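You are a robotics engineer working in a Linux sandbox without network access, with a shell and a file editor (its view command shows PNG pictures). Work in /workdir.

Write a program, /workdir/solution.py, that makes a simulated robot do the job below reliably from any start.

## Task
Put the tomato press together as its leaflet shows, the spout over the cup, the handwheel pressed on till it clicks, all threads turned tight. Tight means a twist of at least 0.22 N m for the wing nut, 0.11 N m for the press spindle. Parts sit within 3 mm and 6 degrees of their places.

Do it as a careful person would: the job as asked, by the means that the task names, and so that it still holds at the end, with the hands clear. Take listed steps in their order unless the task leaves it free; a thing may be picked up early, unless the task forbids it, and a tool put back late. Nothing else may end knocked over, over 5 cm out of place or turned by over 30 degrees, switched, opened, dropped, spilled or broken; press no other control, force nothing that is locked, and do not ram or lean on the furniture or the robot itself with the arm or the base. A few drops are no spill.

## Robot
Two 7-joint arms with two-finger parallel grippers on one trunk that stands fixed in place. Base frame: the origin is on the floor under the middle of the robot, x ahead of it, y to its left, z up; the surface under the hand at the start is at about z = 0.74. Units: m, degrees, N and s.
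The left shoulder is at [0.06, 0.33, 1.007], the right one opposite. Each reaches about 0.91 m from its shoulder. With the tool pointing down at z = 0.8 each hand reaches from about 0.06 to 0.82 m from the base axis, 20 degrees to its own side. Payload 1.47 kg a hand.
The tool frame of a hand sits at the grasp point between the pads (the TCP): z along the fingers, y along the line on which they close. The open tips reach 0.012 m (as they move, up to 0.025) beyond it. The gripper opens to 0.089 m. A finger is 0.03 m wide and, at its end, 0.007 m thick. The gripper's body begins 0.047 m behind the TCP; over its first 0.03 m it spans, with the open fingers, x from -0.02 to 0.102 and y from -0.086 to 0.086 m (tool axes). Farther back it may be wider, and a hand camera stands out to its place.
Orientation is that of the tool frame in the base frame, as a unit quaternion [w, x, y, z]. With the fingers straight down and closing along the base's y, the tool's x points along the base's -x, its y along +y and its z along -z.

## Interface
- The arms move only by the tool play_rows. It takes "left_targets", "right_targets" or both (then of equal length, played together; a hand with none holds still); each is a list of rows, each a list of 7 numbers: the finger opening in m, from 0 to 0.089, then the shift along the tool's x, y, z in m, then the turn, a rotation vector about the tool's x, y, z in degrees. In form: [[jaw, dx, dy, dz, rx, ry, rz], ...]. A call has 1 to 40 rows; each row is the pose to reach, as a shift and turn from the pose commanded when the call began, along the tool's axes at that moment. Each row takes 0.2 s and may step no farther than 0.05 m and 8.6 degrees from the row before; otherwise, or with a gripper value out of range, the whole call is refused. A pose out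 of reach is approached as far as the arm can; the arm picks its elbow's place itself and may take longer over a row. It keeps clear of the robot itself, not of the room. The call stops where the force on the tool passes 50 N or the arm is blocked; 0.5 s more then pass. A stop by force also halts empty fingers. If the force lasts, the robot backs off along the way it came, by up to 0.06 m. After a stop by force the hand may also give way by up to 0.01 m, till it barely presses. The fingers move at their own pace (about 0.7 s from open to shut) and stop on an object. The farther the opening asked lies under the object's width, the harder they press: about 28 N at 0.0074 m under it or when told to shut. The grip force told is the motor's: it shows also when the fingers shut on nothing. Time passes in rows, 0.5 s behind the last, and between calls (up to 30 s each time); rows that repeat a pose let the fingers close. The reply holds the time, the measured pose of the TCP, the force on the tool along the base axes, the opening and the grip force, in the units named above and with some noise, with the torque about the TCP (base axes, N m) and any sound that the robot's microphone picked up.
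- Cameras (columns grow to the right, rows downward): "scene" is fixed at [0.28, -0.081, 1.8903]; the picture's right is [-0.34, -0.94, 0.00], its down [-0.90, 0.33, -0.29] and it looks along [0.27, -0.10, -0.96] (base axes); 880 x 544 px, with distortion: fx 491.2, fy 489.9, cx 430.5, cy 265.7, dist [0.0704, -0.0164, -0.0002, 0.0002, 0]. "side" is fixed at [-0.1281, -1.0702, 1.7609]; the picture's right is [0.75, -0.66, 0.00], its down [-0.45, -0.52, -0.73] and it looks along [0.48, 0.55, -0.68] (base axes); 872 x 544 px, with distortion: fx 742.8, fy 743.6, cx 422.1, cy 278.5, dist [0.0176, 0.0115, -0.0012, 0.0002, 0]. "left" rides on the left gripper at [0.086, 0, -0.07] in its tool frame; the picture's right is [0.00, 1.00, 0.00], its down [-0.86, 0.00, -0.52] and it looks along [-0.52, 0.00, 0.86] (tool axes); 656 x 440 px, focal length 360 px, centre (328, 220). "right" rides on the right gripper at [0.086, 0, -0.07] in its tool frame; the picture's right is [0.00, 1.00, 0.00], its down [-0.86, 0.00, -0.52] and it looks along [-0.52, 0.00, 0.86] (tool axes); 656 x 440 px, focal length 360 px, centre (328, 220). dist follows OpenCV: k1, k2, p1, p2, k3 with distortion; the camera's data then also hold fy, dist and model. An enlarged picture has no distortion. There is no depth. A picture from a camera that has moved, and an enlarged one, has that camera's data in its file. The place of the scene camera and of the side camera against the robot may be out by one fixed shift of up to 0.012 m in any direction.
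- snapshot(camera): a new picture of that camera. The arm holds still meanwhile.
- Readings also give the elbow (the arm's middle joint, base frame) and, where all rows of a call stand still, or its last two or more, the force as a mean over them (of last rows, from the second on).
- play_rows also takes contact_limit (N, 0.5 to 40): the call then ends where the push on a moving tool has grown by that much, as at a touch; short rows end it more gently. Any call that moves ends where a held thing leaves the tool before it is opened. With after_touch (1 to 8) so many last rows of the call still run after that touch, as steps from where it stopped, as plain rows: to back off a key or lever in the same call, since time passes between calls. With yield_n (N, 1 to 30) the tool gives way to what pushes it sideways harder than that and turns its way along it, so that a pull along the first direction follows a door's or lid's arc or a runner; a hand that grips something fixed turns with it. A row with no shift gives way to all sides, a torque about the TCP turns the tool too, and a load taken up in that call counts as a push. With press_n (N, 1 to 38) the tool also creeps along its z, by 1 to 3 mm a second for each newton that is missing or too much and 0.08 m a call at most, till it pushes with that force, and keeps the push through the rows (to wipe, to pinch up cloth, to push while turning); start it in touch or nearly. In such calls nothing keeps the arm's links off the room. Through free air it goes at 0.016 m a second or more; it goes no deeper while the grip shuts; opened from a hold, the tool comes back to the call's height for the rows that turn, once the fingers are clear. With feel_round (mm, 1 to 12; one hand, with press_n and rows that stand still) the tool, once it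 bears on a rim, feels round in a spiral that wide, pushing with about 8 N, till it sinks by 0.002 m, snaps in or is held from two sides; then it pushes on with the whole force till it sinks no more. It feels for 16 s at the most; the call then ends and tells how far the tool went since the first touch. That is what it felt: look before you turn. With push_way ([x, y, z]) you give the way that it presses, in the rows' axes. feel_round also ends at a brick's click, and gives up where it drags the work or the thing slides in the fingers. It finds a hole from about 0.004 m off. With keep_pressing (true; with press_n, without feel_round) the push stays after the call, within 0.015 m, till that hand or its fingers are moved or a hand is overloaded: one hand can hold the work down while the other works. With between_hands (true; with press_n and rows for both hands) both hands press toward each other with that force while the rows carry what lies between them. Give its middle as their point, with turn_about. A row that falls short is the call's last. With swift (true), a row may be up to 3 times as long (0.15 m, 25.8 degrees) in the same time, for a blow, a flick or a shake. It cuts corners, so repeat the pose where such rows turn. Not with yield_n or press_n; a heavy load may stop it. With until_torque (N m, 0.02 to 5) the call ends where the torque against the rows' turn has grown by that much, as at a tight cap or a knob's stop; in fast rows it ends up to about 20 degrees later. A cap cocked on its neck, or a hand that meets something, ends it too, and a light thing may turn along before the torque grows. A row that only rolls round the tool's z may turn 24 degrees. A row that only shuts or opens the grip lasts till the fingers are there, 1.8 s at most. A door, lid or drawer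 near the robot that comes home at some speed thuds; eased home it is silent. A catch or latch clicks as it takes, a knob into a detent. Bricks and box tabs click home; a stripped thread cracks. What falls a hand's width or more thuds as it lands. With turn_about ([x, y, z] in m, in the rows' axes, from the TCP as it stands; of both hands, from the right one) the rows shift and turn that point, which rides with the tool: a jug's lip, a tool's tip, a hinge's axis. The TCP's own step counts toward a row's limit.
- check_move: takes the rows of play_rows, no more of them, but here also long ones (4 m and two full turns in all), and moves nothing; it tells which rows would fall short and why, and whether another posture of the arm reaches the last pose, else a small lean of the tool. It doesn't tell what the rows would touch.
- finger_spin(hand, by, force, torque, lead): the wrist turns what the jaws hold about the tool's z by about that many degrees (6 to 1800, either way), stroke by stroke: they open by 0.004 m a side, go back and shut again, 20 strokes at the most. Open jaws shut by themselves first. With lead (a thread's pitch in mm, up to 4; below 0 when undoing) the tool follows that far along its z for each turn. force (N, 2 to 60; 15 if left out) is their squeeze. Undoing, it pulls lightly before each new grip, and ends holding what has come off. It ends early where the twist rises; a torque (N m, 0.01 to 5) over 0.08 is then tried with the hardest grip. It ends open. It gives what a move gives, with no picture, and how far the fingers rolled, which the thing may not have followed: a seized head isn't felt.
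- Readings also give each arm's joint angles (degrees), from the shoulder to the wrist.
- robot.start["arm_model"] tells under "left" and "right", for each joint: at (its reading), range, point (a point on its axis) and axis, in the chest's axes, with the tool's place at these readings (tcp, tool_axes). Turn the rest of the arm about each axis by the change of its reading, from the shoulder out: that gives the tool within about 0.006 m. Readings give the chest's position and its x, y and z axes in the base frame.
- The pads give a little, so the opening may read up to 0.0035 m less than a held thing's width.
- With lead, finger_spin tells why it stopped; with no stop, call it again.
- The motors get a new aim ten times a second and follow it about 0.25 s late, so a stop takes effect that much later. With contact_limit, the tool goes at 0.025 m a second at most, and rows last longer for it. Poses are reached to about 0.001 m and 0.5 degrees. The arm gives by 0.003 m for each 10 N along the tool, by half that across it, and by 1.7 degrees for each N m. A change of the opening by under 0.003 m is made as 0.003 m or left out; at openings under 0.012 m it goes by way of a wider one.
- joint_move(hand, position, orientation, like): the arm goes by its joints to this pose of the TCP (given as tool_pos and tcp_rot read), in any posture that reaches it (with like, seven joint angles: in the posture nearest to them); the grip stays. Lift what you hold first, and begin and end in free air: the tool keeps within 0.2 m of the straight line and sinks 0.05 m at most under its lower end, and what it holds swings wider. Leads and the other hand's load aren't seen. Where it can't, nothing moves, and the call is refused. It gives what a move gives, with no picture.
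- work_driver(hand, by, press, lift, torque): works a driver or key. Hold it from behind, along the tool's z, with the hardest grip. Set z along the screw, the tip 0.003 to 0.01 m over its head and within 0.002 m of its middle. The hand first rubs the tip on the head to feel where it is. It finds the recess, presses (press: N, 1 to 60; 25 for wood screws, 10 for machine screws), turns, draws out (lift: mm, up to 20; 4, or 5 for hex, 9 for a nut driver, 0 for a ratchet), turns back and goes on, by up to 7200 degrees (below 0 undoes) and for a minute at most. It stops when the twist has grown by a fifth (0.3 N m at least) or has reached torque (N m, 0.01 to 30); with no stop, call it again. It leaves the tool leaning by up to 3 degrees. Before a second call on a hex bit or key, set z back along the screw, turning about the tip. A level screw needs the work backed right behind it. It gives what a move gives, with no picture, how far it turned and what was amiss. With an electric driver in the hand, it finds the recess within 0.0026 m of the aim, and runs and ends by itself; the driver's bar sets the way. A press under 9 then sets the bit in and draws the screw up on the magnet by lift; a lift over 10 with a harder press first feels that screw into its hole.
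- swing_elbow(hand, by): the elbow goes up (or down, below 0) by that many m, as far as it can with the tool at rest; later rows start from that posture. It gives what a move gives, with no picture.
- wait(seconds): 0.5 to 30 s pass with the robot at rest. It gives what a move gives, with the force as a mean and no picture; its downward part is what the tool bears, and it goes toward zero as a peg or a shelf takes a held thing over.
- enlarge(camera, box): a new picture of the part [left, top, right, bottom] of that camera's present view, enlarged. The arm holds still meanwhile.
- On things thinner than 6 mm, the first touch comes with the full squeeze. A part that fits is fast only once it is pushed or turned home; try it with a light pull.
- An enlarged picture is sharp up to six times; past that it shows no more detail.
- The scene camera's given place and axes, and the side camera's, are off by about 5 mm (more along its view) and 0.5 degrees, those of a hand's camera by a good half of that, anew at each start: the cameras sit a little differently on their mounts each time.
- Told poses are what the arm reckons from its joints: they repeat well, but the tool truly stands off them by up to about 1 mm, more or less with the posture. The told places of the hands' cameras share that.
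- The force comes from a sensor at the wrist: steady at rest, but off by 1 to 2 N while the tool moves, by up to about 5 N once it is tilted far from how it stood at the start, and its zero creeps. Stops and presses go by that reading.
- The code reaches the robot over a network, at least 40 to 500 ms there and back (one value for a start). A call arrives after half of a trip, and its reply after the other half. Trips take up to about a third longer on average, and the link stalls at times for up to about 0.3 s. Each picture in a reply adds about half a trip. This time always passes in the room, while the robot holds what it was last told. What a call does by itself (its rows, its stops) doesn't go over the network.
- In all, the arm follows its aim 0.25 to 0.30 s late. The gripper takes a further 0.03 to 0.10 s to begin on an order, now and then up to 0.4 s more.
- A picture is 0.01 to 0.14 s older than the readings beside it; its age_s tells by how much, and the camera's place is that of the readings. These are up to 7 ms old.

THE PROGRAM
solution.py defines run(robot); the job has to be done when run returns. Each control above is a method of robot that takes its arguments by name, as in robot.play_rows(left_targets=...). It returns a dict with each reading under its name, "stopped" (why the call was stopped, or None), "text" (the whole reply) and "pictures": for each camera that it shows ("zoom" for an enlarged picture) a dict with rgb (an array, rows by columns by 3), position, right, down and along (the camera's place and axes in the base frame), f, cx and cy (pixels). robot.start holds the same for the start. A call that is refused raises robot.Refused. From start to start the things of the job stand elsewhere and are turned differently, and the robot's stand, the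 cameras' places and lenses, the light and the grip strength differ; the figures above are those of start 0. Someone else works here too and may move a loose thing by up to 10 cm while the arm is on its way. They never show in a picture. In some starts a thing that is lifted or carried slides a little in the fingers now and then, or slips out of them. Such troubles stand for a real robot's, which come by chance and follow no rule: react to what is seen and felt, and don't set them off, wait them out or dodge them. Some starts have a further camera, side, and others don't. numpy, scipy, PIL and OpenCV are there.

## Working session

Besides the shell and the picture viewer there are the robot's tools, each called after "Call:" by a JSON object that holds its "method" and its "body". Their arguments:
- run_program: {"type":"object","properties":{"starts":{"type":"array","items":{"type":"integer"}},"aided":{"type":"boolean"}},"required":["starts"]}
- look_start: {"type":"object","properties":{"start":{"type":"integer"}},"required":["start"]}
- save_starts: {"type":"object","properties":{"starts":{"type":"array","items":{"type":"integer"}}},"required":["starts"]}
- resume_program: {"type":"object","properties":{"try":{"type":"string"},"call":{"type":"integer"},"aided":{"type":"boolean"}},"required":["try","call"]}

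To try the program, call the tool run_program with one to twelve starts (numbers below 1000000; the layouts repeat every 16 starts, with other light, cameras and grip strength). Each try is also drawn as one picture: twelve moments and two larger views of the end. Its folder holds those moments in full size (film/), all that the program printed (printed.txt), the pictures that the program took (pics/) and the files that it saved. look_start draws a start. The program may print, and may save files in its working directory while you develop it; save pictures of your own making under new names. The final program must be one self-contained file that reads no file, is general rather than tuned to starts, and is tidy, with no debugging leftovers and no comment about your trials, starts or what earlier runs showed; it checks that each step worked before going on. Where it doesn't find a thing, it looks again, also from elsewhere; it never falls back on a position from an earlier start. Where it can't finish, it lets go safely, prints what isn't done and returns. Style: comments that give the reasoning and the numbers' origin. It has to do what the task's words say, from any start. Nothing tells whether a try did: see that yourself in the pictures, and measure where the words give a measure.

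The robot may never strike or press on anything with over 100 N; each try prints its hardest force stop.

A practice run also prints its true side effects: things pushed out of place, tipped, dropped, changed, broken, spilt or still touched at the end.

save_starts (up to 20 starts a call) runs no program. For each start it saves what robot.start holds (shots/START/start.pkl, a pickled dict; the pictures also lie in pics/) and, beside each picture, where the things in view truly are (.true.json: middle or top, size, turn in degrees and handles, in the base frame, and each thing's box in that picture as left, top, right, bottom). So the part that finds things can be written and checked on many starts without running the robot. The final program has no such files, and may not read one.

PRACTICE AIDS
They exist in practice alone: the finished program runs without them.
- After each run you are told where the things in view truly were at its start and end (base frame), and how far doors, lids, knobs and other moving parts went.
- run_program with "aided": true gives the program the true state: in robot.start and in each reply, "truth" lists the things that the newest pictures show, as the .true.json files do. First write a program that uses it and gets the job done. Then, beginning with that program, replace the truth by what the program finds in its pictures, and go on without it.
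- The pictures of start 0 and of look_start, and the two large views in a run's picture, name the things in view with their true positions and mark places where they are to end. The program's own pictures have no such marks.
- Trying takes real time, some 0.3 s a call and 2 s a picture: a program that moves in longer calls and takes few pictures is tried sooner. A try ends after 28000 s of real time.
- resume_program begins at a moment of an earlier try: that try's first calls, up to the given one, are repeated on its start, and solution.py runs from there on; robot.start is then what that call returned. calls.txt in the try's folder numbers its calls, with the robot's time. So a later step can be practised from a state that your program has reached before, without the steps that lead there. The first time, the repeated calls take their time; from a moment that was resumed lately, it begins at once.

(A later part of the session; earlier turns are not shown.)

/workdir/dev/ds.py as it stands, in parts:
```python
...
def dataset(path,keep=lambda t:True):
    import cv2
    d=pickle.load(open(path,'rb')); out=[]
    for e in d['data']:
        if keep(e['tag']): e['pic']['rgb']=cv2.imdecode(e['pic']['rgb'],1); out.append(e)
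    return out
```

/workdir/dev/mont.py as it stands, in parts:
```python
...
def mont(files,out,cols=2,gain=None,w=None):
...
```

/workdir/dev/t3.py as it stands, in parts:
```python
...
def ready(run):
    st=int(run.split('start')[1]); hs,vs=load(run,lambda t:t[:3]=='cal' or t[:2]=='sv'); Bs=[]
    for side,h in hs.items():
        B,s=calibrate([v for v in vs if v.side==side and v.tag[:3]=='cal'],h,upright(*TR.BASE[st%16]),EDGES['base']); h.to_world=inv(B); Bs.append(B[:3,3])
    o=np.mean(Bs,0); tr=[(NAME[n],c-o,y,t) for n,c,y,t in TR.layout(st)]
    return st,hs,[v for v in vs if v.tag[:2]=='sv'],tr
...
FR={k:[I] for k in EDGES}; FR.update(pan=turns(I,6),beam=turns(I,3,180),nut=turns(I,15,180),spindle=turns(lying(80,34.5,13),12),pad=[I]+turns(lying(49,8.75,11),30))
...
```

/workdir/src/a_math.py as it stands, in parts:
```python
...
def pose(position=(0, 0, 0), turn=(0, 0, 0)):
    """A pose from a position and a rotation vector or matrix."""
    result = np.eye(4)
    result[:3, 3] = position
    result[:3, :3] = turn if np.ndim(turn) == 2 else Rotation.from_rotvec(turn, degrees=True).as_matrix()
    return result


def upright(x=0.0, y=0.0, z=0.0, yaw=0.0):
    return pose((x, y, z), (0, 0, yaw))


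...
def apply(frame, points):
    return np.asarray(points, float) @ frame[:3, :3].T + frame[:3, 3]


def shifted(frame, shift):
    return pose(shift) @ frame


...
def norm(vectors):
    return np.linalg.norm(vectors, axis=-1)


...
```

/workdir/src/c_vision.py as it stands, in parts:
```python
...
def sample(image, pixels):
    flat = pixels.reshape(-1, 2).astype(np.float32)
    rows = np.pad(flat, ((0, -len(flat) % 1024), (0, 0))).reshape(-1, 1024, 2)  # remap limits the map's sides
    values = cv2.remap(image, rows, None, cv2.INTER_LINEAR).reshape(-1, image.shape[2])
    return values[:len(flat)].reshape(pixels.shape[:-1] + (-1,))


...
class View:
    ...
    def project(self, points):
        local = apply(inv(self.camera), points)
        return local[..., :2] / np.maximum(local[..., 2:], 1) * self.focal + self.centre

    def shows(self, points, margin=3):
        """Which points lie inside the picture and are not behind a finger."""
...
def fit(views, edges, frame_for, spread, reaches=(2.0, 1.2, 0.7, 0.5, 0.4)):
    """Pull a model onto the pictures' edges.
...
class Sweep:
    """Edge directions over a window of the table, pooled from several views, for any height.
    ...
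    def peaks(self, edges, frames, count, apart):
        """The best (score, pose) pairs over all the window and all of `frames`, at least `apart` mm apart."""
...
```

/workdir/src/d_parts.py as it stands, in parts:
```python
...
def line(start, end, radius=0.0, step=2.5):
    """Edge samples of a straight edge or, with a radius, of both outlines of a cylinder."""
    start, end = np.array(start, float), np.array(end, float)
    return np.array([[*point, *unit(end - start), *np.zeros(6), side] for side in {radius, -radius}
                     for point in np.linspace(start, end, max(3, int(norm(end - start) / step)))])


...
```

```bash
cd /workdir && cat > dev/t4.py <<'E'
import sys; sys.path.insert(0,'/workdir/dev')
from t3 import *
FR.update(tube=[upright(z=21.5)],washer=[upright(z=30.8)])
FACE={'cup':rim(27.1,60),'sieve':rim(25.5,21),'pan':rim(40,3),'tray':rim(55,18),'basket':rim(50.2,72),'plate':rim(35,6),'pad':rim(5,17.5),'tube':rim(7.7,104),'beam':line((0,-80,16),(0,80,16),8),'washer':rim(9,2.5),'nut':rim(8.1,11.7),'spindle':line((0,0,5),(0,0,60)),'wheel':rim(39.5,11)}
for run in sorted(glob.glob('runs/010_*'))[int(sys.argv[1])::int(sys.argv[2])]:
    st,hs,vs,tr=ready(run); t=time.time()
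    for v in vs: v.med=np.median(v.colour[::8,::8].reshape(-1,3),0)
    sw=Sweep(vs,(-10,0),np.array([370,580]),1.25); out=[]
    for k in ('pad','tube','washer','nut','spindle','sieve'):
        pk=sw.peaks(EDGES[k][::2],FR[k],4,20); T=[c for n,c,y,t in tr if n==k]; o=f'{st} {k}:'
        for s,F in pk:
            c=apply(F,(0,0,34.5 if k=='spindle' else 0)); near=[v for v in vs if v.shows(c)]
            G,sh=fit(near,EDGES[k],lambda u:shifted(F@pose(turn=F[:3,:3].T@(0,0,u[2])),(*u[:2],0)),(3,3,8),(2,1.2,.7))
            c=apply(G,(0,0,34.5 if k=='spindle' else 8.75)); d=min(norm((c-x)[:2]) for x in T); P=apply(G,FACE[k][:,:3])
            col=np.concatenate([sample(v.colour,v.project(P))[v.shows(P)]-v.med for v in near] or [np.zeros((1,3))])
            o+=' | %.2f %.2f%s n%d %s'%(s,sh,'*%.1f'%d if d<6 else '',len(near),' '.join('%.1f'%x for x in np.median(col,0)))
        print(o,flush=True)
E
export OMP_NUM_THREADS=1 OPENBLAS_NUM_THREADS=1; (python3 dev/t4.py 0 2 > /tmp/a & python3 dev/t4.py 1 2 > /tmp/b; wait; cat /tmp/a /tmp/b | sort -k2,2 -s)
```

```text
16 nut: | 0.72 0.53*1.1 n3 0.2 -0.3 0.5 | 0.49 0.26*0.8 n3 0.3 -0.2 0.3 | 0.45 0.33 n3 -0.7 0.0 -0.0 | 0.45 0.24 n3 0.1 0.1 -0.0
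18 nut: | 0.76 0.74*1.2 n3 0.1 -0.3 0.5 | 0.68 0.75*1.4 n2 -0.3 -0.3 0.6 | 0.50 0.24 n3 -1.1 1.0 -0.0 | 0.41 0.27 n4 -0.2 -0.3 0.5
22 nut: | 0.72 0.47*1.0 n3 0.2 -0.4 0.6 | 0.43 0.14 n3 -0.3 0.2 -0.0 | 0.43 0.19 n4 -0.2 -0.3 0.5 | 0.42 0.23 n3 -0.2 0.3 0.0
25 nut: | 0.71 0.50*1.0 n4 0.1 -0.3 0.5 | 0.65 0.40*0.8 n3 0.2 -0.3 0.5 | 0.44 0.23 n4 -0.4 0.8 -0.1 | 0.43 0.23 n3 -0.1 0.2 0.0
17 nut: | 0.80 0.56*0.8 n3 -0.1 -0.3 0.5 | 0.74 0.40*0.8 n3 0.2 -0.3 0.5 | 0.47 0.20 n4 -0.4 1.0 -0.1 | 0.41 0.22 n4 -0.1 -0.3 0.5
19 nut: | 0.73 0.45*1.5 n5 0.3 -0.4 0.6 | 0.69 0.42*2.4 n4 0.2 -0.3 0.5 | 0.51 0.28 n4 -0.9 1.3 -0.1 | 0.41 0.28 n2 -0.4 -0.0 0.0
23 nut: | 0.67 0.64*0.7 n4 -0.0 -0.3 0.5 | 0.64 0.42*0.9 n5 0.1 -0.3 0.5 | 0.43 0.21 n4 -0.9 1.0 -0.1 | 0.42 0.17 n5 -0.2 1.1 0.4
28 nut: | 0.83 0.76*0.5 n2 0.3 -0.3 0.4 | 0.53 0.73*0.3 n2 0.1 -0.3 0.5 | 0.47 0.41 n3 -1.2 1.1 -0.2 | 0.44 0.35 n3 -0.3 0.4 -0.2
16 pad: | 0.62 0.51*0.3 n3 -0.1 0.1 -1.3 | 0.51 0.35 n1 -1.6 0.8 -0.2 | 0.48 0.39 n3 -0.7 -0.3 0.6 | 0.46 0.21 n3 0.0 -0.2 0.4
18 pad: | 0.91 0.66*1.0 n3 -0.6 0.2 -1.4 | 0.49 0.31 n3 -1.2 0.9 -0.1 | 0.49 0.23 n2 -0.1 -0.3 0.4 | 0.45 0.27 n3 -0.7 1.3 0.3
22 pad: | 0.91 0.66*0.6 n4 -0.1 0.2 -1.4 | 0.57 0.31 n3 -0.2 -0.2 0.3 | 0.52 0.31 n3 -0.7 -0.3 0.6 | 0.47 0.32 n2 0.0 -0.3 0.4
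25 pad: | 0.60 0.52*1.7 n3 0.2 0.1 -1.3 | 0.59 0.19 n3 -0.2 -0.2 0.4 | 0.57 0.33 n2 -0.8 -0.3 0.6 | 0.55 0.27 n1 -0.9 -0.1 0.2
17 pad: | 0.91 0.55*1.0 n4 -0.2 0.2 -1.5 | 0.49 0.28 n3 -1.1 -0.1 0.1 | 0.48 0.21 n4 -0.7 1.0 -0.3 | 0.48 0.24 n3 -0.9 -0.1 0.1
19 pad: | 0.86 0.57*1.1 n6 0.0 0.1 -1.4 | 0.57 0.41 n2 -0.7 -0.3 0.5 | 0.51 0.39 n2 -0.8 -0.1 0.1 | 0.51 0.30 n1 -0.4 -0.1 0.3
23 pad: | 0.87 0.68*1.1 n4 -0.3 0.2 -1.4 | 0.59 0.36 n2 -0.8 -0.3 0.6 | 0.54 0.13 n3 -0.1 -0.2 0.4 | 0.51 0.33 n2 -0.6 -0.1 0.1
28 pad: | 0.71 0.55*0.3 n3 -0.3 0.3 -1.2 | 0.56 0.47 n2 -0.6 -0.3 0.5 | 0.50 0.36 n2 -0.8 -0.0 0.1 | 0.50 0.44 n3 -0.4 -0.1 0.3
16 sieve: | 0.88 0.57*0.1 n3 0.7 -0.4 0.7 | 0.60 0.41 n8 -0.2 1.3 0.3 | 0.35 0.25 n3 -1.0 -0.1 0.1 | 0.30 0.26 n3 -0.8 -0.2 0.4
18 sieve: | 0.77 0.54*1.3 n4 0.8 -0.5 0.6 | 0.56 0.37 n8 -0.0 1.6 0.2 | 0.34 0.20 n4 -0.6 -0.1 0.2 | 0.30 0.30 n3 -0.9 -0.2 0.5
22 sieve: | 0.86 0.55*0.7 n3 0.5 -0.3 0.5 | 0.66 0.37 n8 -0.3 1.1 0.4 | 0.34 0.26 n3 -0.8 -0.1 0.3 | 0.34 0.21 n3 -0.8 -0.1 0.2
25 sieve: | 0.91 0.70*0.8 n4 0.5 -0.3 0.4 | 0.64 0.34 n8 -0.2 1.0 0.3 | 0.33 0.25 n2 -0.8 -0.2 0.5 | 0.31 0.25 n2 -0.8 -0.3 0.6
17 sieve: | 0.88 0.50*0.7 n3 0.5 -0.4 0.5 | 0.58 0.33 n8 -0.2 1.3 0.2 | 0.36 0.21 n3 -0.9 -0.2 0.2 | 0.29 0.24 n3 -0.4 -0.3 0.6
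19 sieve: | 0.79 0.77*1.4 n3 0.4 -0.3 0.4 | 0.66 0.37 n8 -0.3 1.0 0.4 | 0.37 0.24 n2 -0.6 -0.2 0.5 | 0.34 0.24 n2 -0.7 -0.3 0.5
23 sieve: | 0.92 0.73*1.0 n4 0.5 -0.3 0.4 | 0.58 0.32 n8 -0.2 1.4 0.4 | 0.37 0.20 n2 -0.8 -0.2 0.4 | 0.34 0.27 n2 -0.8 -0.3 0.5
28 sieve: | 0.78 0.62*0.4 n3 0.6 -0.4 0.5 | 0.62 0.42 n8 -0.1 1.3 0.3 | 0.36 0.34 n2 -0.6 -0.2 0.5 | 0.28 0.31 n3 -0.7 -0.2 0.5
16 spindle: | 0.42 0.40*3.3 n4 0.1 -0.3 0.5 | 0.28 0.19 n3 -0.2 0.3 -0.5 | 0.27 0.24 n3 -0.8 1.8 -0.0 | 0.26 0.24 n3 -0.5 1.6 0.0
18 spindle: | 0.37 0.33*2.7 n2 -0.2 -0.3 0.6 | 0.29 0.19 n6 -0.3 -0.0 0.0 | 0.27 0.20 n2 -0.7 1.7 -0.1 | 0.26 0.17 n3 -0.1 -0.0 0.0
22 spindle: | 0.47 0.44*0.5 n6 0.3 -0.4 0.6 | 0.26 0.24 n3 0.4 -0.0 0.0 | 0.25 0.18 n2 -0.1 0.0 0.0 | 0.24 0.19 n3 -0.9 -0.0 0.1
25 spindle: | 0.50 0.54*0.1 n3 0.0 -0.3 0.6 | 0.26 0.16 n2 -0.1 -0.0 0.0 | 0.25 0.35 n2 -0.8 -0.1 0.5 | 0.24 0.16 n3 -0.0 0.1 0.0
17 spindle: | 0.38 0.26*2.1 n3 0.1 -0.3 0.5 | 0.25 0.23 n2 0.3 -0.1 0.0 | 0.23 0.13 n3 0.0 0.1 -0.1 | 0.23 0.12 n3 0.2 -0.1 0.1
19 spindle: | 0.40 0.54*1.3 n2 0.3 -0.3 0.6 | 0.26 0.28 n2 -0.9 -0.1 0.1 | 0.25 0.16 n3 -0.5 0.5 0.1 | 0.25 0.22 n3 -0.2 -0.1 0.1
23 spindle: | 0.46 0.29*0.1 n2 0.0 -0.4 0.6 | 0.27 0.22 n3 -0.9 1.3 0.1 | 0.26 0.26 n2 -0.7 -0.2 0.4 | 0.24 0.10 n2 0.2 0.0 -0.2
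28 spindle: | 0.48 0.59*0.5 n3 -0.1 -0.3 0.5 | 0.26 0.36 n2 -0.7 -0.3 0.5 | 0.25 0.33 n2 -0.8 -0.1 0.1 | 0.25 0.17 n2 0.3 -0.0 -0.1
16 tube: | 0.85 0.55*0.8 n3 0.6 -0.4 0.5 | 0.82 0.50*1.5 n3 0.6 -0.4 0.5 | 0.58 0.40 n5 0.1 1.3 0.1 | 0.47 0.30 n3 -0.6 1.6 -0.0
18 tube: | 0.88 0.87*1.2 n3 0.5 -0.4 0.5 | 0.85 0.86*1.5 n4 0.5 -0.4 0.5 | 0.56 0.20 n5 0.1 1.2 0.2 | 0.48 0.60 n5 -0.1 1.4 0.5
22 tube: | 0.90 0.85*0.9 n3 0.4 -0.4 0.5 | 0.89 0.79*0.7 n3 0.7 -0.4 0.5 | 0.62 0.33 n2 0.1 -0.2 0.4 | 0.61 0.37 n4 -0.1 0.4 -1.8
25 tube: | 0.89 0.47*0.8 n3 0.9 -0.5 0.3 | 0.87 0.68*0.9 n3 0.6 -0.4 0.5 | 0.58 0.49 n2 -0.2 -0.2 0.4 | 0.57 0.35 n5 0.1 1.0 0.1
17 tube: | 0.89 0.61*0.7 n4 0.6 -0.4 0.4 | 0.88 0.54*1.9 n3 0.5 -0.4 0.5 | 0.63 0.26 n4 -0.3 0.4 -1.8 | 0.48 0.35 n6 -0.3 0.8 0.2
19 tube: | 0.87 0.71*1.7 n3 0.6 -0.5 0.5 | 0.86 0.61*2.0 n3 0.4 -0.4 0.5 | 0.61 0.56 n4 -0.1 -0.1 0.2 | 0.50 0.37 n5 -0.1 1.2 0.1
23 tube: | 0.87 0.68*1.2 n3 0.6 -0.4 0.5 | 0.87 0.74*0.5 n3 0.3 -0.3 0.5 | 0.61 0.38 n2 -0.3 0.2 -1.4 | 0.56 0.43 n4 -0.3 0.1 -0.6
28 tube: | 0.85 0.79*1.0 n3 0.6 -0.4 0.5 | 0.82 0.83*0.6 n3 0.6 -0.4 0.5 | 0.48 0.45 n3 -0.4 0.1 -0.5 | 0.42 0.30 n3 0.0 -0.1 0.1
16 washer: | 0.91 0.64*1.1 n3 0.5 -0.4 0.5 | 0.90 0.59*1.0 n3 0.5 -0.4 0.5 | 0.36 0.20 n3 0.2 0.0 -0.0 | 0.35 0.40 n2 -0.7 1.8 -0.1
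18 washer: | 0.93 0.85*1.2 n3 0.4 -0.4 0.5 | 0.89 0.84*1.4 n3 0.2 -0.3 0.5 | 0.34 0.33 n2 -0.6 0.1 -1.3 | 0.33 0.25 n4 -0.0 0.0 0.1
22 washer: | 0.94 0.92*1.3 n3 0.4 -0.4 0.5 | 0.91 0.93*1.5 n3 0.3 -0.4 0.5 | 0.31 0.24 n3 -0.1 -0.3 0.4 | 0.30 0.26 n3 -0.6 0.1 0.0
25 washer: | 0.93 0.68*0.8 n3 0.5 -0.4 0.5 | 0.87 0.63*1.0 n1 0.2 -0.3 0.5 | 0.39 0.27 n1 -0.5 0.1 -0.1 | 0.34 0.33 n2 -0.7 -0.3 0.6
17 washer: | 0.94 0.61*0.2 n3 0.5 -0.4 0.5 | 0.93 0.65*0.3 n3 0.4 -0.4 0.5 | 0.33 0.24 n3 -0.4 0.1 0.1 | 0.31 0.17 n4 -0.2 0.1 -0.2
19 washer: | 0.92 0.58*1.8 n3 0.3 -0.4 0.5 | 0.85 0.62*1.5 n3 0.3 -0.4 0.5 | 0.37 0.54 n2 -0.3 1.3 0.5 | 0.36 0.31 n2 -0.8 -0.2 0.3
23 washer: | 0.93 0.83*0.8 n3 0.3 -0.4 0.5 | 0.84 0.68*1.0 n1 -0.0 -0.3 0.5 | 0.41 0.43 n3 -0.3 1.6 0.2 | 0.36 0.37 n3 -0.4 1.5 0.5
28 washer: | 0.89 0.81*0.9 n3 0.5 -0.3 0.4 | 0.89 0.85*0.6 n3 0.4 -0.3 0.4 | 0.35 0.39 n2 -0.7 -0.3 0.6 | 0.35 0.33 n2 -0.8 -0.2 0.4
```

```bash
cd /workdir && cat > dev/t5.py <<'E'
import sys; sys.path.insert(0,'/workdir/dev')
from t3 import *
ims=[]
for run,i in (('runs/010_start22',0),('runs/010_start16',0)):
    st,hs,vs,tr=ready(run); D=dataset(run+'/data.pkl',lambda t:t[:2]=='sv')
    for n,c,y,t in tr:
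        if n=='nut':
            for v,e in zip(vs,D):
                u=v.project(c)
                if (u>0).all() and (u<v.size).all():
                    im=cv2.getRectSubPix(e['pic']['rgb'],(100,100),tuple(map(float,u))); ims.append(cv2.resize(im,(250,250))); print(st,c,v.side,v.tag,u,v.shows(c))
mont(ims,'pics/m.png',7,0.8)
E
python3 dev/t5.py
```

```text
22 [-315.96 -241.96   11.26] left sv03 [587.22 204.93] True
22 [-315.96 -241.96   11.26] right sv03 [190.69 201.57] True
22 [-315.96 -241.96   11.26] right sv32 [425.82 200.67] True
22 [-185.96 -242.96   11.26] left sv01 [590.15 431.09] True
22 [-185.96 -242.96   11.26] right sv01 [192.52 431.48] True
22 [-185.96 -242.96   11.26] right sv30 [426.65 430.32] True
16 [ 245.51 -239.36   11.22] left sv11 [614.05 188.08] True
16 [ 245.51 -239.36   11.22] right sv11 [192.21 211.78] True
16 [ 245.51 -239.36   11.22] right sv20 [416.83 211.98] True
16 [ 280.51 -190.36   11.22] left sv11 [533.93 130.07] True
16 [ 280.51 -190.36   11.22] right sv11 [111.12 153.71] True
16 [ 280.51 -190.36   11.22] right sv20 [335.66 152.94] True
```

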